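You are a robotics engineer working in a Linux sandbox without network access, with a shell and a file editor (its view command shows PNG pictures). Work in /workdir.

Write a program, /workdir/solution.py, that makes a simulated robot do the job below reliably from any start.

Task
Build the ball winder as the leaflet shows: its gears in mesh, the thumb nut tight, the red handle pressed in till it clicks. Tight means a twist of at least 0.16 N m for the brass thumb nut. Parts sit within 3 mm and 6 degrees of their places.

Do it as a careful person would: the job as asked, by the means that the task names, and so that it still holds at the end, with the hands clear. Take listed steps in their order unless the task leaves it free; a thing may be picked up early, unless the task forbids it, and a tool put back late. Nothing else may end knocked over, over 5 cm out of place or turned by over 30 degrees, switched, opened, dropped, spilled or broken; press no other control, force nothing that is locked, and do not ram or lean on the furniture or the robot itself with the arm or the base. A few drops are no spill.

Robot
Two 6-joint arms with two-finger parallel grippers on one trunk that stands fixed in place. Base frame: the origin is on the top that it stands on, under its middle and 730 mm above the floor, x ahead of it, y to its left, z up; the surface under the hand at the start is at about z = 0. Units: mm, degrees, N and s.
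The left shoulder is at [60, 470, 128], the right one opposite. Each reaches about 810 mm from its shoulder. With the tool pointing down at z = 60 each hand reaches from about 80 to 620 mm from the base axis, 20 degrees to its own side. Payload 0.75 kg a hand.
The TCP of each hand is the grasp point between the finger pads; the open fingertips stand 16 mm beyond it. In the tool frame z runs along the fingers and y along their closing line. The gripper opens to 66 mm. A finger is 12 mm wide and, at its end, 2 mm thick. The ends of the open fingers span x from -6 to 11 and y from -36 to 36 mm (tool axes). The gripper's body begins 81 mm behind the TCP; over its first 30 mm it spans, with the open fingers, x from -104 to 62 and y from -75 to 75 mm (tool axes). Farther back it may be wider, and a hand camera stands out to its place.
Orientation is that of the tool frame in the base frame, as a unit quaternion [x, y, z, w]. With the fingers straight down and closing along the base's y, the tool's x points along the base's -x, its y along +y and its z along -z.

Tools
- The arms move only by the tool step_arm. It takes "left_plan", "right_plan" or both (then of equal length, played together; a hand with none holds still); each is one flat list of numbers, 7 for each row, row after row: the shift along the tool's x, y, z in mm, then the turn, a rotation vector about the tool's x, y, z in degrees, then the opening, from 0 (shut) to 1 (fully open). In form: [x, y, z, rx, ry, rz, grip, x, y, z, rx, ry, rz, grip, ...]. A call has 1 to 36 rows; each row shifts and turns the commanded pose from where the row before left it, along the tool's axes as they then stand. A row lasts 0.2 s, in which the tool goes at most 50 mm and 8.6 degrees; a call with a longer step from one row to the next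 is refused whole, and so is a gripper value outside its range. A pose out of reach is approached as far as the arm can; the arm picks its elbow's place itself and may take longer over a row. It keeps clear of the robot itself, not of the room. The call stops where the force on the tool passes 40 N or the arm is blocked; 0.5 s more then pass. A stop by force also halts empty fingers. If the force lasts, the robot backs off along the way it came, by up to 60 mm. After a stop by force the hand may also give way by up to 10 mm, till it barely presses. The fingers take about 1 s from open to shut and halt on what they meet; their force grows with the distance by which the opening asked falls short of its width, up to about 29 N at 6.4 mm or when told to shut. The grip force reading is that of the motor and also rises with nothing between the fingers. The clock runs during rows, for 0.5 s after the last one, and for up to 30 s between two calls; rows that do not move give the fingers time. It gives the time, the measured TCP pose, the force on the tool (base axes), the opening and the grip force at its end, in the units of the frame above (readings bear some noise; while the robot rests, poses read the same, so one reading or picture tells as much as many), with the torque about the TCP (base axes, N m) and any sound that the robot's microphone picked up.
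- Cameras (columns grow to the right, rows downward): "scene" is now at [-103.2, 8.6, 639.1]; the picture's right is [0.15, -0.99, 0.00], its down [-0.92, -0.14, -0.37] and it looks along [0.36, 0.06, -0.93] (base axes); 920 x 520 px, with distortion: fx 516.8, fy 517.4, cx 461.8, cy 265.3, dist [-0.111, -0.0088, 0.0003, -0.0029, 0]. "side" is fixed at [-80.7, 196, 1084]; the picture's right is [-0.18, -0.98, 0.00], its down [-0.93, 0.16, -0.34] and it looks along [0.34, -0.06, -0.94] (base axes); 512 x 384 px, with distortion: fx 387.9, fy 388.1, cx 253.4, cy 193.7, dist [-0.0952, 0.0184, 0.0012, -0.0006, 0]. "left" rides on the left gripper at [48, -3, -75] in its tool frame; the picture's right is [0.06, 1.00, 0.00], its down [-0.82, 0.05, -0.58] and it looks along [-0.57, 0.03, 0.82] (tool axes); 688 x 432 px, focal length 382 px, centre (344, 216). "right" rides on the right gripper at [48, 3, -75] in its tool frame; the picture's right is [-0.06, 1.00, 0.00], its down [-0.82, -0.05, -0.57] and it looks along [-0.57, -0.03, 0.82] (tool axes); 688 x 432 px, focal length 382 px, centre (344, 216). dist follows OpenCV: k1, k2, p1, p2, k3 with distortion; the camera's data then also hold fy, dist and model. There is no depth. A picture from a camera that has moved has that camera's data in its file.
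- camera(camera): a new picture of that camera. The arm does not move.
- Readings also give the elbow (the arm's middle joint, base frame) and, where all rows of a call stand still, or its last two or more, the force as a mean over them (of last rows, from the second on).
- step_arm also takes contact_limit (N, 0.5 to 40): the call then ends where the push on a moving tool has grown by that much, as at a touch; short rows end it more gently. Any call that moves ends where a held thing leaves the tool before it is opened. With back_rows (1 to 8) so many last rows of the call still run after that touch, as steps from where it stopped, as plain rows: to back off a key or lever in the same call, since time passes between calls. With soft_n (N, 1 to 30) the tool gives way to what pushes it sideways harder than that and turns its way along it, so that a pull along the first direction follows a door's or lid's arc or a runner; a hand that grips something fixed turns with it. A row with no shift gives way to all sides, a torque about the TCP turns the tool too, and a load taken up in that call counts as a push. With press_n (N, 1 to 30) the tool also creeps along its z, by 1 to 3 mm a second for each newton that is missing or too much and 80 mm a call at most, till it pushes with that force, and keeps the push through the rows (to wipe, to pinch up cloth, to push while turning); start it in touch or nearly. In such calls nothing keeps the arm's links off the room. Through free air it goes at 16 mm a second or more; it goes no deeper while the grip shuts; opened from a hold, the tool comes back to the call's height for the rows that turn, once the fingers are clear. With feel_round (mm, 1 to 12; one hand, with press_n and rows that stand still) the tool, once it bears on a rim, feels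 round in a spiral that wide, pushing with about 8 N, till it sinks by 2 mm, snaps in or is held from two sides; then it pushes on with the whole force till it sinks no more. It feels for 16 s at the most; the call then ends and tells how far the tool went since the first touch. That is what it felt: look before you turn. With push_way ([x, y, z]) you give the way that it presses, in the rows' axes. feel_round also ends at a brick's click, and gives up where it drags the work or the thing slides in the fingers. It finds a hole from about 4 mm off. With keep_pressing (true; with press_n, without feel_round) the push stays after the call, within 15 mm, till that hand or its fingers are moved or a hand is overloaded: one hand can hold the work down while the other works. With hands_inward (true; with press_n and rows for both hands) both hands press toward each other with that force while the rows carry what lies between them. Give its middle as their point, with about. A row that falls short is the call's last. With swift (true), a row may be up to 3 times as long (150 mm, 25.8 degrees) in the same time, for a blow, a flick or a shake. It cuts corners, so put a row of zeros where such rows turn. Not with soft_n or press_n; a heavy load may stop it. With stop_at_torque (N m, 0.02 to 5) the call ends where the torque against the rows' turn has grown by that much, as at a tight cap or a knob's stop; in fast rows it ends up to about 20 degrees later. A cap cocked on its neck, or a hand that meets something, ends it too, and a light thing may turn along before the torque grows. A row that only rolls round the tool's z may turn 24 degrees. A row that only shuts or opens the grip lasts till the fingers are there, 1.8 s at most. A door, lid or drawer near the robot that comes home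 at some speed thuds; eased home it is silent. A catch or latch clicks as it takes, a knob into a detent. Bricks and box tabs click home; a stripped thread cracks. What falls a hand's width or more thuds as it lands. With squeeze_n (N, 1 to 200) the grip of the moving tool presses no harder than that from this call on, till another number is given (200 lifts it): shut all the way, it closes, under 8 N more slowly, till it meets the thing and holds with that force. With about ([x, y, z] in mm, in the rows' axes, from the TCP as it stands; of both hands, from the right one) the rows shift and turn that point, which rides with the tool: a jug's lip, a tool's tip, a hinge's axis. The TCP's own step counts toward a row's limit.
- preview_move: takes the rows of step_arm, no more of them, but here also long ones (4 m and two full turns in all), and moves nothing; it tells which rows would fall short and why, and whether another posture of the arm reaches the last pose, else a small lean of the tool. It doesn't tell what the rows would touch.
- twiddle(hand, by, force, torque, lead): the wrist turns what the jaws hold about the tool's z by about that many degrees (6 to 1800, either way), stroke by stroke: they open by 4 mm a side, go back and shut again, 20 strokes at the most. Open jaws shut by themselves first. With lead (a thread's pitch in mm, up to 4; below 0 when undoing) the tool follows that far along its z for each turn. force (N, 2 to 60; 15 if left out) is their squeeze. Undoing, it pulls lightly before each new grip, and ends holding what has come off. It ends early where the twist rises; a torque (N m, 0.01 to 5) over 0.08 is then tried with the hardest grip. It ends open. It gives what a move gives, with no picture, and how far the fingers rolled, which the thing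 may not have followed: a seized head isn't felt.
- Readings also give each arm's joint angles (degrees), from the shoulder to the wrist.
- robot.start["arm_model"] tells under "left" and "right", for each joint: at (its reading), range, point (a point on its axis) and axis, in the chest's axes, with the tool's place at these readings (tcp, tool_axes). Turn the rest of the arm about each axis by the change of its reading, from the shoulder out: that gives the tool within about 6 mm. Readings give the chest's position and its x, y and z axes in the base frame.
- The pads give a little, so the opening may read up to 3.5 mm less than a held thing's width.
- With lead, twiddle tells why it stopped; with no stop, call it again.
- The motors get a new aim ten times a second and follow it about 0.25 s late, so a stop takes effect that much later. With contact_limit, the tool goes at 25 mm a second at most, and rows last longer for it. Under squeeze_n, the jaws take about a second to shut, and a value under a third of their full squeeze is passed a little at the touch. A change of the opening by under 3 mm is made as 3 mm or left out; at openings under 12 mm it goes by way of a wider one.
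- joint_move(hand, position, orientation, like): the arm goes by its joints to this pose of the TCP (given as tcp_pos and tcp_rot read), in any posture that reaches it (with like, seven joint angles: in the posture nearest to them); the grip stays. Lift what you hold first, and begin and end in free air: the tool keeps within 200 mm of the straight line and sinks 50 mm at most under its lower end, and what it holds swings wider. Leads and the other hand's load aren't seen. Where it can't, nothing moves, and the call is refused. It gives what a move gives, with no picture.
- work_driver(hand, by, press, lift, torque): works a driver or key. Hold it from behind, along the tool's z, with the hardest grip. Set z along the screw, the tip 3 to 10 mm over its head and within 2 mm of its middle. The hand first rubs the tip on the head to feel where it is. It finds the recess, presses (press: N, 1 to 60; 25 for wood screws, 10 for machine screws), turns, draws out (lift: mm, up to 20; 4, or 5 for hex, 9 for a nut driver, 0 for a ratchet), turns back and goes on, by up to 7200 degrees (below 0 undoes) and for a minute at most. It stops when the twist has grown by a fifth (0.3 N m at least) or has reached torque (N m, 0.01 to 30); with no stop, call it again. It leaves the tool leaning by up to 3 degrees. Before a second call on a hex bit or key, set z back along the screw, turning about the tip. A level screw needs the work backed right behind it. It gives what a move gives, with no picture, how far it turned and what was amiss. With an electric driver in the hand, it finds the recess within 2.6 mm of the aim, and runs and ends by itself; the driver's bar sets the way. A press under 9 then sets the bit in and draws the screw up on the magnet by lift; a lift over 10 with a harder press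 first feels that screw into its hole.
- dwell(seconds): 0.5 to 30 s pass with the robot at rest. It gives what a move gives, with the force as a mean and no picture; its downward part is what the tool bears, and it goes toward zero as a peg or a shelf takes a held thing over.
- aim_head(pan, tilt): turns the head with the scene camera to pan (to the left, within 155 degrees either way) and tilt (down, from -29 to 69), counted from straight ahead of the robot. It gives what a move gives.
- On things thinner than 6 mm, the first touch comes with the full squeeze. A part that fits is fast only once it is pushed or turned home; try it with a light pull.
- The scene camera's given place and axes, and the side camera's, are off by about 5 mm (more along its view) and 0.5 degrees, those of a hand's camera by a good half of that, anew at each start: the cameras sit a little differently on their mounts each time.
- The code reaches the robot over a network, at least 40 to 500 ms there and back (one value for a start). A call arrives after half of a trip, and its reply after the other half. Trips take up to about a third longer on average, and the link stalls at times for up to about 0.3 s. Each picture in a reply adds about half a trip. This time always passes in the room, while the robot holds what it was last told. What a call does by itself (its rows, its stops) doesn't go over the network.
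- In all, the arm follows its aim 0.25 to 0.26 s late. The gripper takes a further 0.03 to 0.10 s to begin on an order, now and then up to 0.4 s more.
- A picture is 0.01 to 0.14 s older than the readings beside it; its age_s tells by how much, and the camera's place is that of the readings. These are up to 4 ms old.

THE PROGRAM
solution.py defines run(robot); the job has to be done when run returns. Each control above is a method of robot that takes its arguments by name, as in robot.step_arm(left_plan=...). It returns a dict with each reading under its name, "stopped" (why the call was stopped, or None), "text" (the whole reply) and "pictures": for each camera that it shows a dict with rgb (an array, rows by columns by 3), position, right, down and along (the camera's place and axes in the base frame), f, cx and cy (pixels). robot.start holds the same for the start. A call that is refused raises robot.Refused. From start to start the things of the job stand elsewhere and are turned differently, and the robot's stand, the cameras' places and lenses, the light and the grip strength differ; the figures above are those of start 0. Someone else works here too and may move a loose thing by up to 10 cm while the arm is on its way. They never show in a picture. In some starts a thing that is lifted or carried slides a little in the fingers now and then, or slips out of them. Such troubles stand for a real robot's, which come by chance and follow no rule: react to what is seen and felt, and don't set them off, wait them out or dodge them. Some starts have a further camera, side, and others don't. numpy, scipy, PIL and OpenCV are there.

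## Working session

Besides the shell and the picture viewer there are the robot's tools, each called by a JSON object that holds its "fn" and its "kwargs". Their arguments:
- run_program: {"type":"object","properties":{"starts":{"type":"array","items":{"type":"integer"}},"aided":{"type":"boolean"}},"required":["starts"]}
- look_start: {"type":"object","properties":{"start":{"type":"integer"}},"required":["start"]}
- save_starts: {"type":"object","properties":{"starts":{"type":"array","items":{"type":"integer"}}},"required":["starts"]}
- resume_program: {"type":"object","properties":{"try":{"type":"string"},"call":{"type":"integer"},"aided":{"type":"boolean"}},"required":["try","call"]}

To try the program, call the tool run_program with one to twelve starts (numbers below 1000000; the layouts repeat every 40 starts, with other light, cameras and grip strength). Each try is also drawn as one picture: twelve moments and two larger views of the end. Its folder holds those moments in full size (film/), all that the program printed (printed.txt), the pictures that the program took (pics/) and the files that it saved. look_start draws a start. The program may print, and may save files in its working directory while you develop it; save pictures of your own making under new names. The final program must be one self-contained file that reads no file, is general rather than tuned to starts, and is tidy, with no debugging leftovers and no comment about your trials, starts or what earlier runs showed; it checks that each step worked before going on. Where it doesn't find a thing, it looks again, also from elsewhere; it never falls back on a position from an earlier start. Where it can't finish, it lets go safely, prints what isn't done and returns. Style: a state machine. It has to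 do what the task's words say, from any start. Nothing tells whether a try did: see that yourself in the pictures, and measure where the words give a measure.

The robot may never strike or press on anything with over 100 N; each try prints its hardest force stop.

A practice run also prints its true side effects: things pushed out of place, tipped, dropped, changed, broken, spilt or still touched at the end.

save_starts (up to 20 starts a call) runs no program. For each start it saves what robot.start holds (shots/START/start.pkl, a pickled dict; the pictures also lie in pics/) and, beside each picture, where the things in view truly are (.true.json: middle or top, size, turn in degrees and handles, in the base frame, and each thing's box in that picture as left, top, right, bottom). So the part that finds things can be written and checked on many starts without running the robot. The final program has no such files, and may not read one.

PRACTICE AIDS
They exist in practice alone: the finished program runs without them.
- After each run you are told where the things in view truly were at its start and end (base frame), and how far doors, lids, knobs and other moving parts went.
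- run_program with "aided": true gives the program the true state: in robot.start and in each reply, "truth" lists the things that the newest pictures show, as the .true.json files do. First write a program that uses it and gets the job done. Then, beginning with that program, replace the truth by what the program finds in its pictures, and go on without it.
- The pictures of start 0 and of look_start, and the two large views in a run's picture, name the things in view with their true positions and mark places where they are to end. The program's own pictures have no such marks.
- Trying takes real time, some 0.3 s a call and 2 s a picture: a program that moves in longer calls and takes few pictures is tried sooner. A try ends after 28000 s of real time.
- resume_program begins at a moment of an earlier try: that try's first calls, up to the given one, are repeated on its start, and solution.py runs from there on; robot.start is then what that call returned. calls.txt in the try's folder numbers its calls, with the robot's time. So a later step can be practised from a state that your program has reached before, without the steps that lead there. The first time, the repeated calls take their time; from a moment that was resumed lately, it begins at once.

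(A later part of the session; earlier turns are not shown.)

```bash
cd /workdir; cat src/c_things.py src/d_sight.py
```

```text
# ---------------------------------------------------------------- solids

Solid = namedtuple("Solid", "pose half round")


def drum(radius, low, high, x=0.0, y=0.0):
    return Solid(frame((x, y, (low + high) / 2)), np.array([radius, radius, (high - low) / 2]), True)


def block(half_x, half_y, low, high, x=0.0, y=0.0):
    return drum(0, low, high, x, y)._replace(half=np.array([half_x, half_y, (high - low) / 2]), round=False)


def placed(pose, solids):
    return [solid._replace(pose=pose @ solid.pose) for solid in solids]


def hidden(solids, points, eye, grow):
    """Which points the solids, grown by so much, hide from the eye."""
    hit = np.zeros(len(points), bool)
    for solid in solids:
        back, half = inverse(solid.pose), np.maximum(solid.half + grow, 0.1)
        start = carry(back, points)
        way = carry(back, eye) - start + 1e-9
        ends = np.stack([(-half - start) / way, (half - start) / way])
        enter, leave = ends.min(0), ends.max(0)
        if solid.round:
            square = np.sum(way[:, :2] ** 2, 1)
            middle = -np.sum(start[:, :2] * way[:, :2], 1) / square
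            rest = middle ** 2 - (np.sum(start[:, :2] ** 2, 1) - half[0] ** 2) / square
            chord = np.sign(rest) * np.sqrt(np.abs(rest))
            enter[:, 0], leave[:, 0] = middle - chord, middle + chord
        hit |= np.maximum(enter.max(1), 0) < np.minimum(leave.min(1), 1)
    return hit


def gaps(solids, points):
    """Each point's distance from the nearest solid, below zero inside."""
    least = np.full(len(points), np.inf)
    for solid in solids:
        own = np.abs(carry(inverse(solid.pose), points))
        if solid.round:
            own[:, 0], own[:, 1] = np.hypot(own[:, 0], own[:, 1]), 0
        over = own - solid.half
        least = np.minimum(least, np.linalg.norm(np.maximum(over, 0), axis=1) + np.minimum(over.max(1), 0))
    return least


# ---------------------------------------------------------------- the kit

BOARD_TOP, BASE_TOP, WASHER_TOP = 9.0, 37.0, 38.5
SPINDLE_Y, GEAR_Y, WHEEL_Y, GUIDE_Y = 45.0, 2.7, -74.6, 120.0
POST_TOPS = {SPINDLE_Y: 89.5, GEAR_Y: 59.5, WHEEL_Y: 82.0}
BOARD = block(115, 300, 0, BOARD_TOP, 45, -5)
BASE = block(60, 140, BOARD_TOP, BASE_TOP)
HOLDER = block(16, 41, BOARD_TOP, 26.7, 105, 220)
POSTS = [drum(4, BASE_TOP, top, 0, y) for y, top in POST_TOPS.items()]
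FIXTURES = [BOARD, BASE, HOLDER]
TABLE = block(2000, 2000, -50, 0)
# Behind the board stand the leaflet, leaning back, and other people's things.
BACKDROP = block(200, 900, -200, 600, 200, 0)._replace(pose=frame((190, 0, 0), (0, 25, 0)) @ frame((200, 0, 200)))
BASE_OUTLINE = np.vstack([rectangle(60, 140, BASE_TOP, (0.8, 0.55, -0.2)), ring((0, GUIDE_Y, BASE_TOP), 4.2, DARK, 16)]
                         + [ring((0, y, WASHER_TOP), 9.1, ANY, 20) for y in POST_TOPS])
BOARD_OUTLINE = np.vstack([moved(frame((45, -5, 0)), rectangle(111, 295.8, BOARD_TOP, DARK, 6.0)),
                           moved(frame((105, 220, 0)), rectangle(16.1, 41.1, 26.6, ANY)),
                           ring((105, 195, 26.6), 4.5, DARK, 12)])


def ground(points):
    """The height of the table, board, base or holder under each point."""
    height = np.zeros(len(points))
    for solid in (BOARD, HOLDER, BASE):
        over = np.all(np.abs(points[:, :2] - solid.pose[:2, 3]) < solid.half[:2], 1)
        height[over] = solid.pose[2, 3] + solid.half[2]
    return height


# ---------------------------------------------------------------- the parts

def tooth_outline(count, shape, tone):
    """The edge of a gear's face at z = 0; shape lists (radius, half width) from root to tip."""
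    edges = [samples([[shape[-1][0], 0, 0]], (0, 1, 0), (1, 0, 0), tone)]
    gap = heading(180 / count)
    edges.append(samples([shape[0][0] * gap], np.cross(UP, gap), gap, tone))
    for side in (1, -1):
        for (r0, w0), (r1, w1) in zip(shape, shape[1:]):
            out = unit([w0 - w1, side * (r1 - r0), 0])
            edges.append(line((r0, side * w0, 0), (r1, side * w1, 0), out, tone, 1.5))
    return np.vstack([moved(frame(turn=(0, 0, 360 * k / count)), np.vstack(edges)) for k in range(count)])


class Part:
    """A turned part: its profile lists (radius, z) from the middle of its foot to its top."""

    def __init__(self, name, tone, profile, holes=(), teeth=0, shape=None):
        self.name, self.tone, self.teeth = name, tone, teeth
        self.body = self
        self.profile = np.array(profile, float)
        self.height = self.profile[-1, 1]
        self.middle = self.height / 2 * UP
        self.radius = shape[-1][0] if teeth else self.profile[:, 0].max()
        self.walls = [(a, b) for a, b in zip(self.profile, self.profile[1:]) if b[1] > a[1]]
        self.core = [drum(min(a[0], b[0]), a[1], b[1]) for a, b in self.walls]
        self.solids = [drum(max(a[0], b[0]), a[1], b[1]) for a, b in self.walls]
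        steps = unit(np.diff(self.profile, axis=0))
        faces = np.c_[steps[:, 1], -steps[:, 0]]
        rims, self.faces, self.corner = [], [], []
        for k, (radius, z) in enumerate(self.profile[1:-1]):
            if teeth and k < 2:
                rim = moved(frame(z * UP), tooth_outline(teeth, shape, tone))
            else:
                rim = ring(z * UP, radius, tone, int(np.clip(2 * radius, 16, 64)))
            rims.append(rim)
            self.faces.append(np.stack([out * rim[:, 6:9] + up * UP for out, up in faces[k:k + 2]], 1))
            self.corner.append(np.full(len(rim), wrap(bearing(steps[k + 1]) - bearing(steps[k]))))
        self.rims, self.faces, self.corner = np.vstack(rims), np.vstack(self.faces), np.concatenate(self.corner)
        self.hull = self.rims[::1 + len(self.rims) // 250, :3]
        self.holes = [(ring((x, 0, z), radius, DARK, 16), 1 if z else -1) for x, z, radius in holes]
        if teeth:
            self.solids[0] = drum(self.radius, 0, self.profile[2, 1])
            self.walls = self.walls[1:]

    def outline(self, eye):
        """The edges that show from this eye, in the part's own frame."""
        facing = np.einsum("nki,ni->nk", self.faces, eye - self.rims[:, :3]) > 0
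        crease = facing.all(1) & (np.abs(self.corner) > 30)
        rims = self.rims.copy()
        rims[crease, 9:] = ANY
        edges = [rims[crease | ((facing[:, 0] != facing[:, 1]) & (self.corner > 0))]]
        edges += [flanks(eye, low, high, self.tone, 2.5) for low, high in self.walls if high[1] - low[1] > 3]
        edges += [hole for hole, side in self.holes if side * (eye[2] - hole[0, 2]) > 20]
        edges = np.vstack(edges)
        return edges[~hidden(self.core, edges[:, :3], eye, -0.3)]

    def resting(self, pose):
        """The pose let down, or raised, until the part touches the ground."""
        hull = carry(pose, self.hull)
        return shifted(pose, np.max(ground(hull) - hull[:, 2]) * UP)


class LoopedPart(Part):
    """A turned part on a steel pin, with a wire loop on top in the plane of its x axis."""

    def __init__(self, name, tone, profile, pin, centre, radius, wire):
        super().__init__(name, tone, profile)
        self.body = Part(name, tone, [(0, pin)] + [point for point in profile if point[1] >= pin][1:])
        along, across = np.radians(np.mgrid[-60:241:8, -90:91:15]).reshape(2, -1, 1)
        out = np.cos(along) * (1, 0, 0) + np.sin(along) * UP
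        self.pin, self.normals = pin, np.cos(across) * out + np.sin(across) * (0, 1, 0)
        self.loop = centre * UP + radius * out + wire * self.normals
        self.solids.append(block(radius + wire, wire, self.height, centre + radius + wire))

    def outline(self, eye):
        edges, views = super().outline(eye), unit(eye - self.loop)
        edges[edges[:, 2] < self.pin - 0.5, 9:] = ANY
        loop = samples(self.loop, unit(np.cross(self.normals, views)), self.normals, ANY)
        return np.vstack([edges, loop[np.abs(np.sum(self.normals * views, 1)) < 0.1]])


GEAR = Part("small gear", ORANGE, [(0, 0), (20.2, 0), (20.2, 12), (11, 12), (11, 22), (0, 22)],
            [(0, 22, 4.15), (0, 0, 4.15)], 14, [(20.2, 2.83), (24, 2.69), (27.5, 1.0)])
WHEEL = Part("crank wheel", TEAL, [(0, 0), (48.1, 0), (48.1, 12), (14, 12), (14, 30), (0, 30)],
             [(0, 30, 4.15), (0, 0, 4.15)], 30, [(48.1, 2.96), (52, 2.42), (55.1, 0.83)])
NUT = Part("thumb nut", WARM, [(0, 0), (9, 0), (9, 4), (13.3, 4), (13.3, 13.8), (0, 13.8)],
           [(0, 13.8, 3.3), (0, 0, 3.3)])
SPINDLE = Part("spindle", WHITE, [(0, 0), (19, 0), (19, 12), (11, 12), (11, 28), (44.2, 28), (44.2, 32), (18.4, 32),
                                  (17.6, 101.8), (20, 104.3), (20, 111.6), (17, 115), (0, 115)])
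HANDLE = Part("handle", RED, [(0, 0), (2.85, 0), (3.75, 0.9), (3.75, 11), (6.35, 11), (5.8, 39.3), (9.35, 52.8),
                              (9.4, 67), (5.95, 71), (0, 71)])
GUIDE = LoopedPart("yarn guide", DARK, [(0, 0), (2.9, 0), (4, 1.2), (4, 16), (6.5, 16), (6.5, 66), (3, 70), (0, 70)],
                   16, 92.9, 9.55, 1.65)
PARTS = [GEAR, SPINDLE, WHEEL, NUT, HANDLE, GUIDE]
CRANK_RADIUS, WHEEL_FACE, NUT_PITCH = 37.0, 12.0, 1.0
# ---------------------------------------------------------------- finding things

MAT_SPOTS = np.array([[x, y, BOARD_TOP] for x in range(-60, 151, 10) for y in range(-290, 281, 10)], float)
MAT_SPOTS = MAT_SPOTS[ground(MAT_SPOTS) == BOARD_TOP]
WORK_AREA = block(200, 420, -50, 50, 50, 0)
WORK_GRID = np.array([[x, y, 20] for x in range(-125, 226, 50) for y in range(-400, 401, 50)], float)

# Tests on the log ratios red/green and green/blue and the log brightness, against the mat's.
COLOURS = {
    GEAR: lambda a, b, light: (b > 0.55) & (a > 0.52 * b) & (a < 1.2 * b) & (a + b > 1.1),
    SPINDLE: lambda a, b, light: (light > 0.3) & (np.abs(a) < 0.25) & (b < 0.25),
    WHEEL: lambda a, b, light: a < -0.3,
    NUT: lambda a, b, light: (b > 0.6) & (a < 0.5 * b),
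    HANDLE: lambda a, b, light: (a > 0.45) & (b < 0.45 * a),
    GUIDE: lambda a, b, light: (light < -0.5) & (np.abs(a) < 0.25) & (np.abs(b) < 0.3),
}

# Tilts in which a part comes to rest: as it is laid out, leaning on an edge, and after a tumble.
STANCES = {
    GEAR: ((0,), (16, 30), (90, 155, 180)),
    SPINDLE: ((0,), (10,), (47, 106, 180)),
    WHEEL: ((0,), (8, 18, 30), (156, 180)),
    NUT: ((0,), (18, 45), (90,)),
    HANDLE: ((85,), (73, 98), (0, 180)),
    GUIDE: ((90,), (78, 102), (0,)),
}

# The quality is the share of a thing's edges that show where they should; the count is their number.
Sighting = namedtuple("Sighting", "pose quality count", defaults=[0])


def tints(shot, grey):
    level = np.log(shot.rgb + 10) - grey
    return level[..., 0] - level[..., 1], level[..., 1] - level[..., 2], level[..., 1]


def mat_grey(shot, solids):
    """The mat's colour in this picture, or None if too little of it shows."""
    spots = MAT_SPOTS[shot.sees(carry(inverse(shot.pose), MAT_SPOTS))]
    spots = spots[~hidden(solids, spots + UP, shot.pose[:3, 3], 0)]
    if len(spots) < 25:
        return None
    level = np.log(shot.colours(shot.pixels(spots)) + 10)
    return np.median(level[level[:, 1] >= np.percentile(level[:, 1], 40)], 0)


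def patches(shot, mask, z):
    """The outlines of a mask's patches, laid on the level z."""
    mask = cv2.morphologyEx((mask & (shot.blocked == 0)).astype(np.uint8), cv2.MORPH_OPEN, np.ones((3, 3)))
    contours = cv2.findContours(mask, cv2.RETR_EXTERNAL, cv2.CHAIN_APPROX_NONE)[0]
    return [shot.on_level(c, z)[:, :2].astype(np.float32) for c in contours if len(c) > 12]


def kit_edges(outline, eye, solids):
    points = outline[:, :3]
    return outline[~(hidden([BASE, HOLDER], points, eye, -0.5) | hidden(POSTS + solids, points, eye, 1.0))]


def fit_kit(shot, place, covariance, board, solids, reaches=(8, 5, 3, 2), search=0):
    """Fits the edges of the base and of the board, which has the given pose; place(x) is the camera's pose."""
    outline = np.vstack([BASE_OUTLINE, moved(board, BOARD_OUTLINE)])
    view = (shot, lambda x: inverse(place(x)), lambda pose: kit_edges(outline, inverse(pose)[:3, 3], solids))
    return fit_outlines([view], covariance, reaches, search)


def fit_slide(shot, board, solids):
    """How the base has slid on the board, and the camera's pose that goes with it."""
    def slid(x):
        return frame((x[6], x[7], 0), x[8] * UP)

    def back(x):
        return inverse(nudged(shot.pose, x[:6]))

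    on_base, on_board = (kit_edges(outline, shot.pose[:3, 3], solids)
                         for outline in (BASE_OUTLINE, moved(board, BOARD_OUTLINE)))
    fit = fit_outlines([(shot, lambda x: back(x) @ slid(x), lambda pose: on_base), (shot, back, lambda pose: on_board)],
                       np.diag([3, 3, 3, 0.5, 0.5, 0.5, 5, 5, 3]) ** 2)
    x = fit.x * (fit.support > 0.6)
    return slid(x), inverse(back(x))


def find_kit(shot):
    """The kit's pose in the robot's frame from a picture of the head, or None."""
    level = np.log(shot.rgb + 10).reshape(-1, 3)
    a, b, light = tints(shot, np.median(level[level[:, 1] > np.median(level[:, 1])], 0))
    wood = cv2.morphologyEx(((b > 0.17) & (b < 0.6) & (a > 0.05)).astype(np.uint8), cv2.MORPH_OPEN, np.ones((7, 7)))
    found = []
    for patch in patches(shot, wood > 0, BASE_TOP):
        centre, (across, along), yaw = cv2.minAreaRect(patch)
        if across > along:
            across, along, yaw = along, across, yaw + 90
        if not (90 < across < 190 and 220 < along < 360):
            continue
        for turn in (0, 180):
            guess = frame((*centre, 0), (0, 0, yaw + turn))
            fit = fit_kit(shot, lambda x: inverse(nudged(guess, x)) @ shot.pose,
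                          np.diag([15, 15, 5, 0.6, 0.6, 4]) ** 2, np.eye(4), [], (12, 8, 5, 3, 2), 20)
            kit = nudged(guess, fit.x)
            found.append(Sighting(frame((*kit[:2, 3], 0), (0, 0, bearing(kit[:, 0]))), fit.support))
    best = max(found, key=lambda sighting: sighting.quality, default=None)
    return best.pose if best and best.quality > 0.55 else None


def part_edges(part, eye, pose, solids):
    """The part's edges, in its own frame, that an eye sees past the other solids."""
    edges = part.outline(carry(inverse(pose), eye))
    return edges[~hidden(solids, carry(pose, edges[:, :3]), eye, -0.8)]


def refine(part, pose, shots, solids, spread, axes=np.eye(3), reaches=(8, 5, 3, 2)):
    """Fits a part's pose to pictures; spread is the doubt of its middle, then of its turn, along the axes."""
    middle = carry(pose, part.middle)

    def at(x):
        return frame(middle + axes @ x[:3], axes @ x[3:]) @ shifted(pose, -middle)

    def view(shot):
        back = inverse(shot.pose)
        return (shot, lambda x: back @ at(x),
                lambda seen: part_edges(part, shot.pose[:3, 3], shot.pose @ seen, solids))

    fit = fit_outlines([view(shot) for shot in shots], np.diag(spread) ** 2.0, reaches)
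    return Sighting(at(fit.x), fit.support * min(fit.count / 20, 1), fit.count)


def stances(part, tilts):
    for tilt in tilts:
        count = 1 if tilt % 180 == 0 else 24 if part.height > 50 and 60 < tilt < 120 else 8
        for way in np.arange(count) * 360 / count:
            for spin in np.arange(3) * 120 / part.teeth if part.teeth else [0]:
                yield frame(turn=tilt * heading(way)) @ frame(turn=(0, 0, spin))


def doubt_at_rest(part, pose):
    """How far a resting part may be off: hardly at all in height and tilt if it stands flat."""
    if abs(pose[2, 2]) > 0.999:
        return 4, 4, 1, 0.5, 0.5, 8
    return 4, 4, 4, 8, 8, 8


def rest_on_ray(part, pose, shot, pixel):
    """The part at rest where its middle shows at this pixel."""
    for _ in range(3):
        middle = carry(pose, part.middle)
        pose = shifted(pose, shot.on_level(pixel, middle[2])[0] - middle)
        rested = part.resting(pose)
        pose = shifted(pose, 0.7 * (rested[:3, 3] - pose[:3, 3]))
    return rested


def slide(part, pose, shot, solids, reach):
    """The pixel, within reach mm, at which the part's middle fits best, and the score there."""
    eye, middle = shot.pose[:3, 3], carry(pose, part.middle)
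    edges = moved(inverse(shot.pose) @ pose, part_edges(part, eye, pose, solids))
    edges = edges[edges[:, 9:].any(1) & shot.sees(edges[:, :3])]
    if len(edges) < 12:
        return shot.pixels(middle), 0.0
    shift, score = shot.best_shift(edges, int(reach * shot.focal[0] / np.linalg.norm(middle - eye)) + 1)
    return shot.pixels(middle) + shift, score


def match_near(part, guesses, shot, solids, reach, spread, axes=np.eye(3)):
    """The best fit near some guessed poses of a part that need not rest on the ground."""
    slid = sorted(((*slide(part, pose, shot, solids, reach), pose) for pose in guesses), key=lambda s: -s[1])
    found = []
    for pixel, _, pose in slid[:3]:
        middle = carry(pose, part.middle)
        way = unit(shot.rays(pixel)[0]) * np.linalg.norm(middle - shot.pose[:3, 3])
        found.append(refine(part, shifted(pose, shot.pose[:3, 3] + way - middle), [shot], solids, spread, axes))
    return max(found, key=lambda sighting: sighting.quality * sighting.count)


def match_again(part, pose, others, shot, solids, reach, spread, axes=np.eye(3)):
    """Confirms a known pose, unless a fit farther off or near one of the other guesses is clearly better."""
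    kept = refine(part, pose, [shot], solids, np.divide(spread, 2), axes, (4, 3, 2))
    found = match_near(part, [pose] + others, shot, solids, reach, spread, axes)
    return found if 1 - found.quality < (0.55 if part is GUIDE else 0.85) * (1 - kept.quality) else kept


def match_resting(part, tilts, places, shot, solids, reach):
    """Fits of a part that rests with one of these tilts near one of these places."""
    slid = []
    for place in places:
        for stance in stances(part, tilts):
            pose = part.resting(shifted(stance, place - carry(stance, part.middle)))
            slid.append((*slide(part, pose, shot, solids, reach), pose))
    slid.sort(key=lambda entry: -entry[1])
    poses = [rest_on_ray(part, pose, shot, pixel) for pixel, score, pose in slid[:4] if score > 0.1]
    return [refine(part, pose, [shot], solids, doubt_at_rest(part, pose)) for pose in poses]


def coloured(part, pose, shot, mask, solids):
    """The share of the part's unhidden body that has its colour in the picture."""
    body = carry(pose, part.hull * (0.7, 0.7, 0.9) + 0.1 * part.middle)
    body = body[shot.sees(carry(inverse(shot.pose), body)) & ~hidden(solids, body, shot.pose[:3, 3], -0.8)]
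    u, v = np.round(shot.pixels(body)).astype(int).T
    return float(np.mean(mask[v, u])) if len(body) else 0.0


def places_of(part, shot, mask):
    """Where patches of the part's colour lie in the work area, the likeliest first."""
    area = max(np.pi * part.radius ** 2, 1.4 * part.radius * part.height)
    found = []
    for patch in patches(shot, mask, BOARD_TOP + min(part.height / 2, part.radius)):
        centre = np.array([*cv2.minAreaRect(patch)[0], 0.0])
        share = cv2.contourArea(patch) / area
        if gaps([WORK_AREA], centre[None])[0] < 0 and 0.08 < share < 4:
            found.append((abs(np.log(share)), centre))
    return [place for _, place in sorted(found, key=lambda entry: entry[0])][:4]


def find_part(part, shot, grey, solids, near=None, mounts=()):
    """Looks for a part in these upright poses, then lying near a given place, then wherever else it may show."""
    mask = COLOURS[part](*tints(shot, grey))
    groups = [] if near is None else [([near], 12 + part.height / 5)]
    if part in (SPINDLE, GUIDE):
        groups.append((WORK_GRID[shot.sees(carry(inverse(shot.pose), WORK_GRID))], 30))
    else:
        groups += [([place], 8 + part.height / 5) for place in places_of(part, shot, mask)]
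    best = Sighting(None, 0.0)
    if mounts:
        pose, quality, _ = match_near(part, mounts, shot, solids, 2, (0.7, 0.7, 3, 1, 1, 5))
        best = Sighting(pose, 1.2 * quality * min(0.3 + coloured(part, pose, shot, mask, solids), 1))
    for tilts, likelihood in zip(STANCES[part], (1.0, 0.9, 0.8)):
        for places, reach in groups:
            if best.quality > 0.8 * likelihood or not tilts:
                break
            for pose, quality, _ in match_resting(part, tilts, places, shot, solids, reach):
                quality *= min(0.5 + coloured(part, pose, shot, mask, solids), 1) * likelihood
                if tilts is STANCES[part][1] and np.ptp(ground(carry(pose, 1.3 * part.hull))) == 0:
                    quality *= 0.7
                best = max(best, Sighting(pose, quality), key=lambda sighting: sighting.quality)
    return best


def find_crank_hole(wheel, shot, solids):
    """The wheel's pose turned by whole teeth so that its x axis points at the handle's hole, if that shows."""
    found, eye = [Sighting(wheel, 0.0)], shot.pose[:3, 3]
    for tooth in range(WHEEL.teeth):
        pose = wheel @ frame(turn=(0, 0, tooth * 360 / WHEEL.teeth))
        inner, outer = (carry(pose, ring((CRANK_RADIUS, 0, WHEEL_FACE), radius, ANY, 12)[:, :3]) for radius in (2.2, 7))
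        if np.all(shot.sees(carry(inverse(shot.pose), outer)) & ~hidden(solids + placed(pose, WHEEL.core[1:]), inner, eye, 1)):
            inside, around = (np.log(shot.colours(shot.pixels(points)) + 10) @ (1, -0.5, -0.5) for points in (inner, outer))
            redder = np.median(inside) - np.percentile(around, 75)
            found.append(Sighting(pose, redder * (redder > 0.25)))
    return max(found, key=lambda sighting: sighting.quality)
```

```bash
cd /workdir; cat src/e_arm.py src/f_hand.py src/g_bench.py
```

```text
# ---------------------------------------------------------------- the arm's build

def finger_outline(width):
    """The edges of the fingers that a hand camera sees, in the tool's frame."""
    edges = []
    for side in (1, -1):
        near, far, root, outer, back = (np.array([x, side * (y + width / 2), z]) for x, y, z in (
            (7.0, 0, 16.6), (-1.8, 0, 16.5), (-22.06, 5.65, -39.1), (8.2, 2.6, 15.4), (16.2, 19.5, -24.0)))
        edges += [line(near, far + (1, 0, 0), (0, -side, 0), DARK, 1.0),
                  line(0.97 * far + 0.03 * root, root, (0, -side, 0), DARK, 2.4),
                  line(outer, back, (1, 0, 0.5), DARK, 2.2)]
    return np.vstack(edges)


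def finger_cover(shot, mount, width):
    """The pixels that the fingers cover, with a margin."""
    cover = np.zeros((shot.height, shot.width), np.uint8)
    blade = [(8.2, 0, 16.6), (-1.8, 0, 16.5), (-26, 6.7, -50), (-26, 25, -50), (18.5, 25, -35), (8.2, 2.2, 16.6)]
    knuckle = [(x, y, z) for x, z in ((28, -42), (30, -55), (10, -62), (20, -35)) for y in (5, 28)]
    for side in (1, -1):
        for piece in (blade, knuckle):
            corners = (np.array(piece) + (0, width / 2, 0)) * (1, side, 1)
            pixels = np.round(shot.project(carry(inverse(mount), corners))).astype(np.int32)
            cv2.fillConvexPoly(cover, cv2.convexHull(pixels), 1)
    return cv2.dilate(cover, np.ones((11, 11), np.uint8))


def hand_points(width):
    """Points on the fingers, then on the gripper's body and cameras, in the tool's frame."""
    fingers = [(x, side * (width / 2 + y), z)
               for z in (16, 10, 3, -5, -14, -24, -38, -52, -66)
               for x in np.linspace(max(-2 - 0.37 * (16 - z), -26), min(8 + 0.25 * (16 - z), 30), 4)
               for y in (0.1 * (16 - z), min(2 + 0.44 * (16 - z), 28)) for side in (1, -1)]
    rail = [(x, y, z) for x in (-24, 0, 24) for y in np.linspace(-76, 76, 9) for z in (-80, -100, -125)]
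    cameras = [(x, y, z) for y in (-26, 0, 26)
               for x, z in ((44, -70), (63, -70), (63, -95), (-45, -90), (-65, -90), (-85, -90),
                            (-105, -90), (-105, -115), (-105, -140))]
    wrist = [(*(48 * heading(angle))[:2], z) for angle in range(0, 360, 45) for z in (-150, -190, -230)]
    return np.array(fingers), np.array(rail + cameras + wrist)


def hand_solids(width):
    """Rough solids of the fingers, then of the gripper's body, cameras and wrist, in the tool's frame."""
    fingers = [block(half, thick, low, high, 2, side * (width / 2 + thick))
               for side in (1, -1) for half, thick, low, high in ((8, 4, -4, 16), (16, 9, -35, -4), (27, 14, -80, -35))]
    return fingers + [block(26, 77, -130, -79), block(11, 27, -97, -68, 53), block(42, 27, -145, -86, -64),
                      drum(50, -240, -125)]


def hand_gap(link, width):
    """The least gap between two hands, fingers against fingers aside; link is one's pose in the other's frame."""
    points, body = np.vstack(hand_points(width)), hand_solids(width)[6:]
    return min(gaps(body, carry(pose, points)).min() for pose in (link, inverse(link)))


class Chain:
    """An arm's six moving joints, in the robot's frame."""

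    def __init__(self, model, reading):
        self.used = [k for k, axis in enumerate(model["axis"]) if np.any(axis)]
        chest = frame(reading["chest position"])
        self.points = carry(chest, model["point"])[self.used]
        self.axes = unit(np.array(model["axis"])[self.used])
        self.at = np.array(model["at"])[self.used]
        self.range = np.array(model["range"])[self.used]
        self.tool = chest @ frame(model["tcp"])
        self.tool[:3, :3] = Rotation.from_matrix(np.transpose(model["tool_axes"])).as_matrix()

    def forward(self, joints):
        """The tool's pose, and its twist for a degree of each joint."""
        pose, points, axes = np.eye(4), [], []
        for point, axis, angle in zip(self.points, self.axes, joints - self.at):
            points.append(carry(pose, point))
            axes.append(pose[:3, :3] @ axis)
            turn = frame(turn=axis * angle)
            turn[:3, 3] = point - turn[:3, :3] @ point
            pose = pose @ turn
        pose = pose @ self.tool
        points, axes = carry(inverse(pose), points), np.array(axes) @ pose[:3, :3]
        return pose, np.hstack([np.radians(np.cross(points, axes)), axes]).T

    def solve(self, target, joints):
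        """The joint angles near the given ones that reach a pose, or None."""
        weights = np.array([1, 1, 1, 4, 4, 4.0])
        for _ in range(30):
            pose, jacobian = self.forward(joints)
            miss = twist_of(inverse(pose) @ target) * weights
            if np.linalg.norm(miss) < 0.02:
                return joints
            jacobian = jacobian * weights[:, None]
            step = np.linalg.solve(jacobian.T @ jacobian + 0.01 * np.eye(6), jacobian.T @ miss)
            joints = joints + step / max(1, np.abs(step).max() / 25)
        return None

    def posture(self, target):
        """Joint angles with the elbow up that reach a pose well inside their ranges, or None."""
        swivel, sense = bearing(carry(target, (0, 0, -200)) - self.points[0]), self.axes[0, 2]
        roll = wrap(swivel - bearing(target[:3, 2] - target[:3, 0]))
        joints = self.solve(target, np.array([sense * swivel, 10, 85, 0, 85, sense * roll]))
        if joints is None:
            return None
        joints[5] = wrap(joints[5])
        inside = np.all((joints > self.range[:, 0] + 6) & (joints < self.range[:, 1] - 6))
        return joints if inside and joints[2] > 22 and joints[4] > 8 and abs(joints[3]) < 100 else None
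# ---------------------------------------------------------------- the hands

class Setback(Exception):
    """A step did not work; the message says how."""


class Drift:
    """Learns, as a Gaussian process over the joint angles, how the tool lies off its reading."""

    STEADY = np.diag(np.square([0.7] * 6 + [3, 3, 3, 3, 3, 3.5] + [8, 8, 2, 0.3, 0.3, 0.8]))
    SMOOTH = np.diag(np.square([0.1, 0.2, 0.25, 0.3, 0.3, 0.4]))
    LOCAL = np.diag(np.square([0.4, 0.4, 0.5, 0.2, 0.2, 0.2]))
    SINGLE = np.diag(np.square([0.2, 0.2, 0.3, 0.08, 0.08, 0.08]))

    def __init__(self, chain):
        self.chain, self.sites, self.evidence, self.pull = chain, [], [], []
        self.mix, self.weights = np.zeros((0, 0)), np.zeros(0)

    def site(self, joints):
        pose, jacobian = self.chain.forward(joints)
        back, outer = pose[:3, :3].T, np.zeros((6, 6))
        outer[:3, :3] = outer[3:, 3:] = back
        outer[:3, 3:] = np.radians(back @ np.cross(np.eye(3), pose[:3, 3]).T)
        return joints, np.hstack([jacobian, np.eye(6), outer])

    def kernel(self, left, right):
        (qa, a), (qb, b) = (map(np.array, zip(*sites)) for sites in (left, right))
        apart = np.sum(((qa[:, None] - qb) * (1, 1, 1, 1, 1, 0.5)) ** 2, 2)[:, None, :, None]
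        steady = np.einsum("iak,jbk->iajb", a @ self.STEADY, b)
        smooth = np.einsum("iak,jbk->iajb", a[..., :6] @ self.SMOOTH, b[..., :6])
        total = steady + smooth * np.exp(-apart / 2400) + self.LOCAL[:, None] * np.exp(-apart / 200)
        return total.reshape(6 * len(left), -1)

    def expect(self, joints):
        """The tool's twist off its reading at these joint angles, and its covariance."""
        here = [self.site(joints)]
        covariance = self.kernel(here, here) + self.SINGLE
        if not self.sites:
            return np.zeros(6), covariance
        link = self.kernel(here, self.sites)
        return link @ self.weights, covariance - link @ self.mix @ link.T

    def learn(self, joints, fit):
        """Takes in a fit that was made round the expected twist."""
        twist, covariance = self.expect(joints)
        self.pull.append(fit.evidence @ (twist + fit.x) + np.linalg.solve(covariance, fit.x))
        self.evidence.append(fit.evidence)
        self.sites.append(self.site(joints))
        for notes in (self.pull, self.evidence, self.sites):
            del notes[3:-50]
        evidence = block_diag(*self.evidence)
        kernel = self.kernel(self.sites, self.sites) + np.kron(np.eye(len(self.sites)), self.SINGLE)
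        gain = np.linalg.inv(np.eye(len(kernel)) + evidence @ kernel)
        self.mix, self.weights = gain @ evidence, gain @ np.concatenate(self.pull)


class Hand:
    """One arm with its gripper and camera. Its poses are true poses in the kit's frame."""

    def __init__(self, bench, side):
        self.bench, self.side, self.sense = bench, side, 1 if side == "left" else -1
        self.chain = Chain(bench.reading["arm_model"][side], bench.reading)
        self.drift = Drift(self.chain)
        self.mount = inverse(self.read) @ Shot(bench.picture(side)).pose
        self.aim, self.slack = self.joints, np.zeros(6)
        self.opening, self.grey = FULL_OPENING, np.full(3, 4.6)
        self.load = self.held = None

    def value(self, name):
        return self.bench.reading[f"{self.side}_{name}"]

    @property
    def read(self):
        pose = frame(self.value("tcp_pos"))
        pose[:3, :3] = Rotation.from_quat(self.value("tcp_rot")).as_matrix()
        return pose

    @property
    def joints(self):
        angles = np.array(self.value("joint angles"))[self.chain.used]
        exact = self.chain.solve(self.read, angles)
        return angles if exact is None else exact

    @property
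    def pose(self):
        return nudged(inverse(self.bench.kit) @ self.read, self.drift.expect(self.joints)[0])

    @property
    def width(self):
        return self.value("grip_width")

    @property
    def shoulder(self):
        return carry(inverse(self.bench.kit), self.chain.points[0])

    @property
    def holds(self):
        return self.load is not None and self.width > 5

    def joints_for(self, target):
        """The joint readings at which the tool truly is at a pose, or None."""
        joints = self.chain.posture(self.bench.kit @ target)
        if joints is None:
            return None
        twist = self.drift.expect(joints)[0]
        return self.chain.solve(self.bench.kit @ target @ inverse(frame(twist[:3], twist[3:])), joints)

    # -- moving

    def play(self, rows, **options):
        """Runs rows of six numbers at the present opening; tells why they stopped, if they did."""
        for first in range(0, len(rows), 36):
            plan = [float(v) for row in rows[first:first + 36] for v in (*row, self.opening / FULL_OPENING)]
            stopped = self.bench.call("step_arm", **{f"{self.side}_plan": plan}, **options)["stopped"]
            if stopped:
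                self.aim, self.slack = self.joints, np.zeros(6)
                return stopped
        return None

    def roll(self, angle, step, **options):
        """Turns the tool about its own axis, clockwise as it looks."""
        count = int(abs(angle) / step) + 1
        self.aim = self.aim + np.eye(6)[5] * angle * np.sign(self.chain.forward(self.aim)[1][5, 5])
        return self.play([np.eye(6)[5] * angle / count] * count + [np.zeros(6)] * 2, **options)

    def push(self, force, rows=3, **options):
        """Presses along the tool, which leaves every joint's slack taken up that way."""
        self.play([np.zeros(6)] * rows, press_n=force, **options)
        self.aim = self.joints
        way = np.linalg.solve(self.chain.forward(self.aim)[1], np.eye(6)[2])
        self.slack = self.play_at(self.read) * np.clip(20 * way, -1, 1)

    def play_at(self, pose):
        """How far each joint trails its aim through friction, which grows with the reach."""
        reach = np.linalg.norm((carry(pose, (0, 0, -100)) - self.chain.points[0])[:2])
        return np.array([0.12, max(0.0027 * (reach - 100), 0.3), 0.4, 0.18, 0.22, 0.18])

    def rows_to(self, targets, step):
        """Rows along straight lines through the targets that also take up the joints' slack."""
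        rows, joints, forward = [], self.joints, lambda angles: self.chain.forward(angles)[0]
        for target in targets:
            start, end = joints, self.joints_for(target)
            if end is None:
                raise Setback(f"the {self.side} arm cannot reach there")
            first, last = forward(start), forward(end)
            length = np.linalg.norm(last[:3, 3] - first[:3, 3])
            turn = max(np.abs(end - start).max(), np.linalg.norm(turn_of(inverse(first) @ last)))
            count = int(max(length / step, turn / 4.5)) + 1
            for share in np.arange(1, count + 1) / count:
                share -= 0.4 * np.sin(2 * np.pi * share) / (2 * np.pi)
                pose = forward(start + share * (end - start))
                pose[:3, 3] = first[:3, 3] + share * (last[:3, 3] - first[:3, 3])
                reached = self.chain.solve(pose, joints)
                if reached is None:
                    raise Setback(f"the {self.side} arm finds no way there")
                slack = np.clip(self.slack + 6 * (reached - joints), -self.play_at(pose), self.play_at(pose))
                aim = self.aim + reached - joints + slack - self.slack
                rows += split_row(inverse(forward(self.aim)) @ forward(aim))
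                self.aim, self.slack, joints = aim, slack, reached
        return rows

    def glide(self, *targets, step=28.0, **options):
        aim, slack = self.aim, self.slack
        try:
            rows = self.rows_to(targets, step)
        except Setback:
            self.aim, self.slack = aim, slack
            raise
        return self.play(rows + [np.zeros(6)], **options)

    def settle(self, target, point=(0, 0, 0), across=0.8, along=1.5, tries=6):
        """Corrects the tool until a point of it is this near its target, across and along the tool."""
        for left in range(tries, -1, -1):
            off = inverse(target) @ self.pose
            miss = carry(off, point) - point
            if np.hypot(miss[0], miss[1]) < across and abs(miss[2]) < along and np.linalg.norm(turn_of(off)) < 1.0:
                return True
            if not left or self.glide(target, step=10):
                return False

    def back_off(self, distance):
        """Draws the tool back along its axis, as far as the arm can."""
        try:
            self.glide(backed(self.pose, distance), step=14)
        except Setback:
            self.play([np.eye(6)[2] * -distance / 4] * 4)
            self.aim, self.slack = self.joints, np.zeros(6)

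    def open(self, width):
        self.opening = float(np.clip(width, 0, FULL_OPENING))
        self.play([np.zeros(6)] * 2)

    # -- seeing

    def find_mount(self):
        """Fits the camera's seat on the gripper to the edges of the open fingers."""
        shot, edges, fits = Shot(self.bench.picture(self.side)), finger_outline(self.width), []
        for depth in (-7, -3.5, 0, 3.5, 7):
            guess = nudged(self.mount, (0, 0, depth, 0, 0, 0))
            fit = fit_outlines([(shot, lambda x: inverse(nudged(guess, x)), lambda pose: edges)],
                               np.diag([2, 2, 3, 0.3, 0.3, 0.3]) ** 2, (12, 8, 5, 3, 2), 20)
            fits.append(Sighting(nudged(guess, fit.x), fit.support))
        return max(fits, key=lambda sighting: sighting.quality)

    def look(self):
        """A picture with its true pose, found from the kit's edges where these show."""
        shot, joints = Shot(self.bench.picture(self.side)), self.joints
        shot.blocked = finger_cover(shot, self.mount, self.width)
        tool, covariance = self.pose, self.drift.expect(joints)[1]
        doubt = np.sqrt(np.diag(covariance))
        search = int(min(6 * np.hypot(doubt[:2].max(), 3 * doubt[3:5].max()), 70))
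        solids = self.bench.loads() + self.bench.standing() + self.bench.beside(self)
        fit = fit_kit(shot, lambda x: nudged(tool, x) @ self.mount, covariance, self.bench.board, solids,
                      *(((20, 12, 8, 5, 3, 2), search) if search > 12 else ((6, 4, 3, 2), 0)))
        shot.anchored = fit.support > 0.6 and fit.count > 25
        if shot.anchored:
            self.drift.learn(joints, fit)
        shot.pose = self.pose @ self.mount
        grey = mat_grey(shot, FIXTURES + solids)
        self.grey = self.grey if grey is None else grey
        return shot


def split_row(step):
    """A step as one row, or as several where it is too long for one."""
    twist = twist_of(step)
    count = int(max(np.linalg.norm(twist[:3]) / 48, np.linalg.norm(twist[3:]) / 8.3)) + 1
    turn = frame(turn=-twist[3:] / count)[:3, :3]
    return [np.r_[np.linalg.matrix_power(turn, k) @ twist[:3], twist[3:]] / count for k in range(count)]
# ---------------------------------------------------------------- the bench

class Bench:
    """The robot's link, and what is known about the things round it."""

    def __init__(self, robot):
        self.robot, self.reading = robot, robot.start
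        self.kit, self.board, self.placed = np.eye(4), np.eye(4), False
        self.poses, self.heard = {}, ""
        self.left, self.right = self.hands = [Hand(self, "left"), Hand(self, "right")]

    def call(self, name, **arguments):
        try:
            self.reading = getattr(self.robot, name)(**arguments)
        except self.robot.Refused as refusal:
            raise Setback(f"{name} was refused: {refusal}") from refusal
        self.heard += str(self.reading.get("heard", ""))
        return self.reading

    def picture(self, camera):
        return self.robot.camera(camera=camera)["pictures"][camera]

    def other(self, hand):
        return self.right if hand is self.left else self.left

    def standing(self, but=None):
        """The solids of the parts that lie or sit somewhere."""
        return [solid for part, pose in self.poses.items() if part is not but for solid in placed(pose, part.solids)]

    def loads(self):
        return [solid for hand in self.hands if hand.load for solid in placed(hand.pose @ hand.held, hand.load.solids)]

    def beside(self, hand):
        """The solids of the other hand."""
        other = self.other(hand)
        return placed(other.pose, hand_solids(other.width))

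    def obstacles(self, but=None):
        """All that a hand must keep clear of, the ground aside."""
        body = [drum(58, 0, 60), drum(38, 0, 700, -5, 0)]
        for hand in self.hands:
            x, y = hand.chain.points[0, :2]
            body += [drum(105, 0, 22, x, y), drum(72, 0, 190, x, y)]
        return [BASE, HOLDER] + POSTS + placed(inverse(self.kit), body) + self.standing(but)

    def travel(self, hand, target, step=28.0):
        """Takes a hand up, across and down to a pose, no higher than the way needs."""
        start, end = hand.pose, hand.joints_for(target)
        if end is None:
            raise Setback(f"the {hand.side} arm cannot reach there")
        points = np.vstack(hand_points(hand.width))
        if hand.load:
            points = np.vstack([points, carry(hand.held, hand.load.hull)])
        way, first = [], hand.joints
        for share in np.linspace(0, 1, 25):
            pose = inverse(self.kit) @ hand.chain.forward(first + share * (end - first))[0]
            pose[:3, 3] = start[:3, 3] + share * (target[:3, 3] - start[:3, 3])
            way.append(pose)
        solids, level, room = self.obstacles() + self.beside(hand) + [BOARD, TABLE], None, -np.inf
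        for height in np.arange(min(start[2, 3], target[2, 3]), 330, 12.0):
            if room > 16 or hand.joints_for(raised(target, height)) is None:
                break
            gap = gaps(solids, np.vstack([carry(raised(pose, height), points) for pose in way])).min()
            if gap > room + 1:
                level, room = height, gap
        stops = [raised(pose, level) for pose in (start, target) if level > pose[2, 3] + 3]
        stops = [pose for pose in stops if hand.joints_for(pose) is not None]
        stopped = hand.glide(*stops, target, step=step)
        if stopped:
            raise Setback(f"the {hand.side} arm was stopped: {stopped}")

    def parking(self, hand):
        shoulder = hand.chain.points[0]
        return inverse(self.kit) @ hand_pose(shoulder * (1, 0.96, 0) + (160, 0, 240), 0)

    def parked(self, hand):
        return np.linalg.norm(hand.pose[:3, 3] - self.parking(hand)[:3, 3]) < 40

    def park(self, hand):
        """Takes a hand out of the way, to its own side."""
        if not self.parked(hand):
            self.travel(hand, self.parking(hand))

    def overview(self, pan, tilt):
        """A picture from the head with its true pose, or None. The kit's frame follows the base if that has slid."""
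        if np.abs(np.subtract(self.reading["head pan, tilt"], (pan, tilt))).max() > 2:
            self.call("aim_head", pan=pan, tilt=tilt)
        shot = Shot(self.picture("scene"))
        solids = self.standing() + self.loads() + self.beside(self.left) + self.beside(self.right)
        given = inverse(self.kit) @ shot.pose
        fit = fit_kit(shot, lambda x: nudged(given, x), np.diag([5, 5, 8, 1, 1, 1.0]) ** 2, self.board, solids, search=12)
        if fit.support < 0.5:
            return None
        shot.pose = nudged(given, fit.x)
        slid, camera = fit_slide(shot, self.board, solids)
        self.kit, self.board, shot.pose = self.kit @ slid, inverse(slid) @ self.board, inverse(slid) @ camera
        return shot
```

```bash
cd /workdir; cat src/h_plans.py
```

```text
# ---------------------------------------------------------------- planning grasps and seats

# The fingers close on a part at height z of its axis, which then lies at (x, 0, depth) in the tool's frame.
Hold = namedtuple("Hold", "z x depth width")
TOP_HOLDS = {GEAR: Hold(19, 2, 11, 22), SPINDLE: Hold(108, 2, 0, 40), WHEEL: Hold(23, 2, 8, 28),
             NUT: Hold(9, 0, 11, 26.6), HANDLE: Hold(60, 2, 5, 18.3), GUIDE: Hold(56, 2, 6, 13)}
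SIDE_HOLDS = {SPINDLE: [Hold(62, 2, 3, 36)],
              HANDLE: [Hold(25, 3, 11.5, 12), Hold(18, 3, 11.5, 12.4), Hold(33, 3, 11.5, 11.7), Hold(59, 3, 9, 18.3)],
              GUIDE: [Hold(27, 3, 11.5, 13), Hold(50, 3, 11.5, 13)]}
CLEAR_OPENING, NARROW_OPENING = 20.0, 11.0
# The cost of setting a part down on the way, to take it anew.
RELAY = 40.0

# Where a part's foot ends, and how far above that it first meets its post or hole.
Seat = namedtuple("Seat", "place rise")
SEATS = {GEAR: Seat((0, GEAR_Y, WASHER_TOP), 21.3), SPINDLE: Seat((0, SPINDLE_Y, WASHER_TOP), 51.3),
         WHEEL: Seat((0, WHEEL_Y, WASHER_TOP), 43.8), NUT: Seat((0, WHEEL_Y, 70.2), 11.8),
         HANDLE: Seat((-CRANK_RADIUS, WHEEL_Y, WASHER_TOP + 1.2), 10.8), GUIDE: Seat((0, GUIDE_Y, 21.0), 16.0)}
GUIDE_STAND = frame((105, 245, 11))

Grasp = namedtuple("Grasp", "hand pose hold opening")


def grasp_pose(pose, hold, spin, lean):
    """The tool on a part: lean turns it about its closing line, from along the part's axis."""
    return (pose @ frame(hold.z * UP, (0, 0, spin)) @ frame(turn=(0, lean, 0))
            @ np.diag([-1.0, 1, -1, 1]) @ frame((-hold.x, 0, -hold.depth)))


def tilt_of(tool):
    return angle_between(tool[:3, 2], -UP)


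def crowding(poses, width, solids):
    """A cost for each pose of the tool that grows as it comes near the solids, the ground or the backdrop."""
    fingers, body = hand_points(width)

    def least(points, things):
        return gaps(things, np.vstack([carry(pose, points) for pose in poses])).reshape(len(poses), -1).min(1)

    def short(gap, wanted):
        return np.maximum(wanted - gap, 0)

    nearest = least(fingers, solids)
    return (short(nearest, 6) ** 2 + 20 * short(nearest, 1.5) ** 2 + 8 * short(least(fingers, [BOARD, TABLE]), 1.5) ** 2
            + short(least(body, solids + [BOARD, TABLE]), 20) ** 2 / 8
            + short(least(np.vstack([fingers, body]), [BACKDROP]), 10) / 2)


def strain(hand, poses):
    """A cost for reaching all these poses; infinite if one is out of reach."""
    cost = 0.0
    for pose in poses:
        joints = hand.chain.posture(hand.bench.kit @ pose)
        if joints is None:
            return np.inf
        cost = max(cost, max(70 - joints[2], 0) / 4 + max(abs(joints[5]) - 120, 0) / 8 + (joints[5] / 90) ** 2)
    return cost


def cheapest(options, extra):
    """The option of least cost and that cost, of (cost, option) pairs; extra(option) adds to each."""
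    best, least = None, np.inf
    for cost, option in sorted(options, key=lambda pair: pair[0]):
        if cost >= least:
            break
        cost += extra(option)
        if cost < least:
            best, least = option, cost
    return best, least


def seat_of(bench, part):
    """The place of a part's foot in the finished winder."""
    if part is HANDLE:
        return carry(bench.poses[WHEEL], (CRANK_RADIUS, 0, 0)) * (1, 1, 0) + SEATS[part].place[2] * UP
    return np.array(SEATS[part].place, float)


def mounts_of(bench, part):
    """The upright poses in which a part may stand on its post or in its hole."""
    if part is HANDLE and WHEEL not in bench.poses:
        return []
    return [shifted(stance, seat_of(bench, part) + height * UP)
            for height in np.arange(0, SEATS[part].rise - 2, 6) for stance in stances(part, [0])]


def is_mounted(bench, part, pose):
    """Whether the part has entered its post or hole."""
    x, y, z = pose[:3, 3] - seat_of(bench, part)
    return np.hypot(x, y) < 4 and -6 < z < SEATS[part].rise - 1 and pose[2, 2] > 0.97


def plan_seat(bench, hand, part, held, step=20):
    """The pose in which a part held like this is best seated, and its cost."""
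    seats = [frame(seat_of(bench, part), (0, 0, spin)) for spin in range(0, 360, 180 if part is GUIDE else step)]
    tools = [seat @ inverse(held) for seat in seats]
    solids = [solid for solid in bench.obstacles(but=part) if gaps([solid], seats[0][None, :3, 3] + UP)[0] > 0]
    costs = crowding(tools, TOP_HOLDS[part].width + CLEAR_OPENING, solids) + tilt_of(tools[0]) ** 2 / 40
    # The camera finds more of the kit's edges when it looks away from the robot.
    costs += [1 + tool[0, 0] for tool in tools]
    above = (SEATS[part].rise + 25) * UP
    return cheapest(zip(costs, seats),
                    lambda seat: strain(hand, [seat @ inverse(held), shifted(seat, above) @ inverse(held)]))


def seat_costs(bench, part):
    """For each hand, the cost of seating a part that it holds from the top."""
    held = inverse(grasp_pose(np.eye(4), TOP_HOLDS[part], 0, 0))
    return {hand: plan_seat(bench, hand, part, held, 45)[1] for hand in bench.hands}


def grasp_options(part, pose):
    """Tool poses that close across the part's axis and point about down, each with its hold and lean."""
    up = pose[2, :3]
    level = bearing(up) if up[2] < 0.9995 else 0.0
    for spin in (0, 180) if part is GUIDE and up[2] > 0.9 else level + np.arange(0, 360, 15):
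        plumb = bearing((up[2], up @ heading(spin)))
        leans = [(TOP_HOLDS[part], 0.0)]
        leans += [(hold, plumb + more) for hold in SIDE_HOLDS.get(part, []) for more in (0, 12, -12, 25, -25)
                  if 60 < abs(plumb + more) < 125]
        if 10 < abs(plumb) < 60:
            leans += [(TOP_HOLDS[part], share * plumb) for share in (0.35, 0.7, 1)]
        for hold, lean in leans:
            tool = grasp_pose(pose, hold, spin, lean)
            if tilt_of(tool) < 42:
                yield tool, hold, lean


def plan_grasp(bench, part, before=None):
    """The best way to take a part with its seat in mind; before is a grasp to stay near."""
    pose, solids, seating = bench.poses[part], bench.obstacles(but=part), seat_costs(bench, part)
    options = []
    for tool, hold, lean in grasp_options(part, pose):
        for room in (CLEAR_OPENING, NARROW_OPENING):
            cost = (crowding([tool, backed(tool, 25)], hold.width + room, solids).max()
                    + tilt_of(tool) ** 2 / 60 + (CLEAR_OPENING - room) / 2)
            if hold is TOP_HOLDS[part]:
                cost += abs(lean) / 4
            else:
                cost += SIDE_HOLDS[part].index(hold)
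            for hand in bench.hands:
                change = 0 if before is None else (np.linalg.norm(twist_of(inverse(before.pose) @ tool)) / 4
                                                   + 20 * (hand is not before.hand))
                options.append((cost + change, Grasp(hand, tool, hold, hold.width + room)))

    def onward(grasp):
        cost, held = strain(grasp.hand, [grasp.pose, backed(grasp.pose, 50)]), inverse(grasp.pose) @ pose
        if cost == np.inf:
            return cost
        if grasp.hold is not TOP_HOLDS[part]:
            return cost + min(seating[bench.other(grasp.hand)] + takeovers(part, held)[0][0], RELAY)
        plain = part is not GUIDE and held[2, 2] < -0.999
        return cost + min(seating[grasp.hand] if plain else plan_seat(bench, grasp.hand, part, held, 45)[1], RELAY)

    grasp, cost = cheapest(options, onward)
    if cost > 200:
        raise Setback(f"there is no way to grasp the {part.name}")
    return grasp


def takeovers(part, held):
    """The other hand's grasps from the top on a part held like this, in the part's frame; the cheapest first."""
    hold = TOP_HOLDS[part]
    spins = (0, 180) if part is GUIDE else bearing(held[1, :2]) + np.arange(0, 360, 45)
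    tools = [grasp_pose(np.eye(4), hold, spin, 0) for spin in spins]
    apart = hold.z - carry(inverse(held), (3, 0, 11))[2]
    gap = [min(apart + 2, *(hand_gap(held @ backed(tool, distance), 40) for distance in (0, 25, 50))) for tool in tools]
    return sorted(((max(26 - least, 0) ** 2 / 4, tool) for least, tool in zip(gap, tools)), key=lambda pair: pair[0])


def plan_meeting(bench, giver):
    """Where in the air the giver should hold its part, and the other hand's grasp on it from the top."""
    part, taker = giver.load, bench.other(giver)
    hold, solids, options = TOP_HOLDS[part], bench.obstacles(), []
    place = carry(inverse(bench.kit), (215, 0, 0)) + (0, -15, 165 + part.radius)
    grasps = [(cost, tool) for cost, tool in takeovers(part, giver.held) if cost < 30]
    for way in np.sign(taker.chain.points[0, 1]) * 90 + np.array([0, 25, -25, 50, -50]):
        for tilt in (45, 30, 60):
            for spin in range(0, 360, 20):
                pose = frame(place, way * UP) @ frame(turn=(0, tilt, 0)) @ frame(-hold.z / 2 * UP, spin * UP)
                offer = pose @ inverse(giver.held)
                if tilt_of(offer) < 70:
                    options += [(cost + (tilt_of(offer) ** 2 + tilt ** 2) / 200, (offer, pose @ tool)) for cost, tool in grasps]
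    meeting, _ = cheapest(options, lambda pair: crowding(pair, 40, solids).sum() + strain(giver, [pair[0], backed(pair[0], 60)])
                          + strain(taker, [pair[1], backed(pair[1], 70)]))
    if meeting is None:
        raise Setback("the hands cannot meet")
    return meeting[0], Grasp(taker, meeting[1], hold, hold.width + CLEAR_OPENING + 6)


def plan_rest(bench, hand):
    """A free place on the mat, near both arms, and the pose of the tool that sets its load down there."""
    part, solids, options = hand.load, bench.obstacles(), []
    plumb = hand_pose((0, 0, 0), 0)
    lean = angle_between((plumb @ hand.held)[:3, 2], UP)
    stance = UP if lean < 60 else unit((plumb @ hand.held)[:3, 2] * (1, 1, 0)) if lean < 125 else -UP
    level = turn_of(swing((plumb @ hand.held)[:3, 2], stance))
    tool = frame(turn=level * min(1, 25 / max(np.linalg.norm(level), 1))) @ plumb
    middle = carry(inverse(bench.kit), (0, 0, 0))[1]
    for x in (95, 110, 125):
        for y in range(-200, 201, 25):
            for yaw in range(0, 360, 45):
                pose = frame(turn=(0, 0, yaw)) @ tool @ hand.held
                pose = part.resting(shifted(pose, (x, middle + y, 0) - carry(pose, part.middle)))
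                hull = carry(pose, part.hull)
                room = min(gaps(solids, hull).min(), gaps([TABLE], hull).min() + 200 * (np.ptp(ground(hull)) == 0))
                options.append((max(30 - room, 0) ** 2 / 8 + abs(y) / 5, pose @ inverse(hand.held)))
    width = hand.width + CLEAR_OPENING
    tool, _ = cheapest(options, lambda pose: crowding([pose], width, solids)[0] + strain(hand, [pose, backed(pose, 50)]))
    if tool is None:
        raise Setback(f"there is no place to set the {part.name} down")
    return tool


def views_of(bench, place):
    """Hands and poses from which their cameras see a place from near by; the nearer hand first."""
    for hand in sorted(bench.hands, key=lambda hand: np.linalg.norm(hand.shoulder - place)):
        for turn in (0, 70, -70):
            yaw = bearing(place - hand.shoulder) + turn
            views = [hand_pose(place * (1, 1, 0) - 10 * heading(yaw) + level * UP, yaw) for level in (130, 200)]
            clear = crowding(views, FULL_OPENING, bench.obstacles()) < 15
            yield from [(hand, view) for view, free in zip(views, clear) if free and hand.joints_for(view) is not None][:1]


def room_to_roll(bench, hand, sense):
    """How far the tool can turn about its axis, one way or the other, within its range and clear of things."""
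    angles = sense * np.arange(10, 240, 10)
    wrist = hand.joints[5] + angles * np.sign(hand.chain.forward(hand.joints)[1][5, 5])
    tools = [hand.pose @ frame(turn=angle * UP) for angle in angles]
    solids = [solid for solid in bench.obstacles() if gaps([solid], carry(hand.pose, [20 * UP]))[0] > 15]
    free = (np.abs(wrist) < 160) & (crowding(tools, hand.width, solids) < 6)
    return sense * 10.0 * np.argmin(np.r_[free, False])
```

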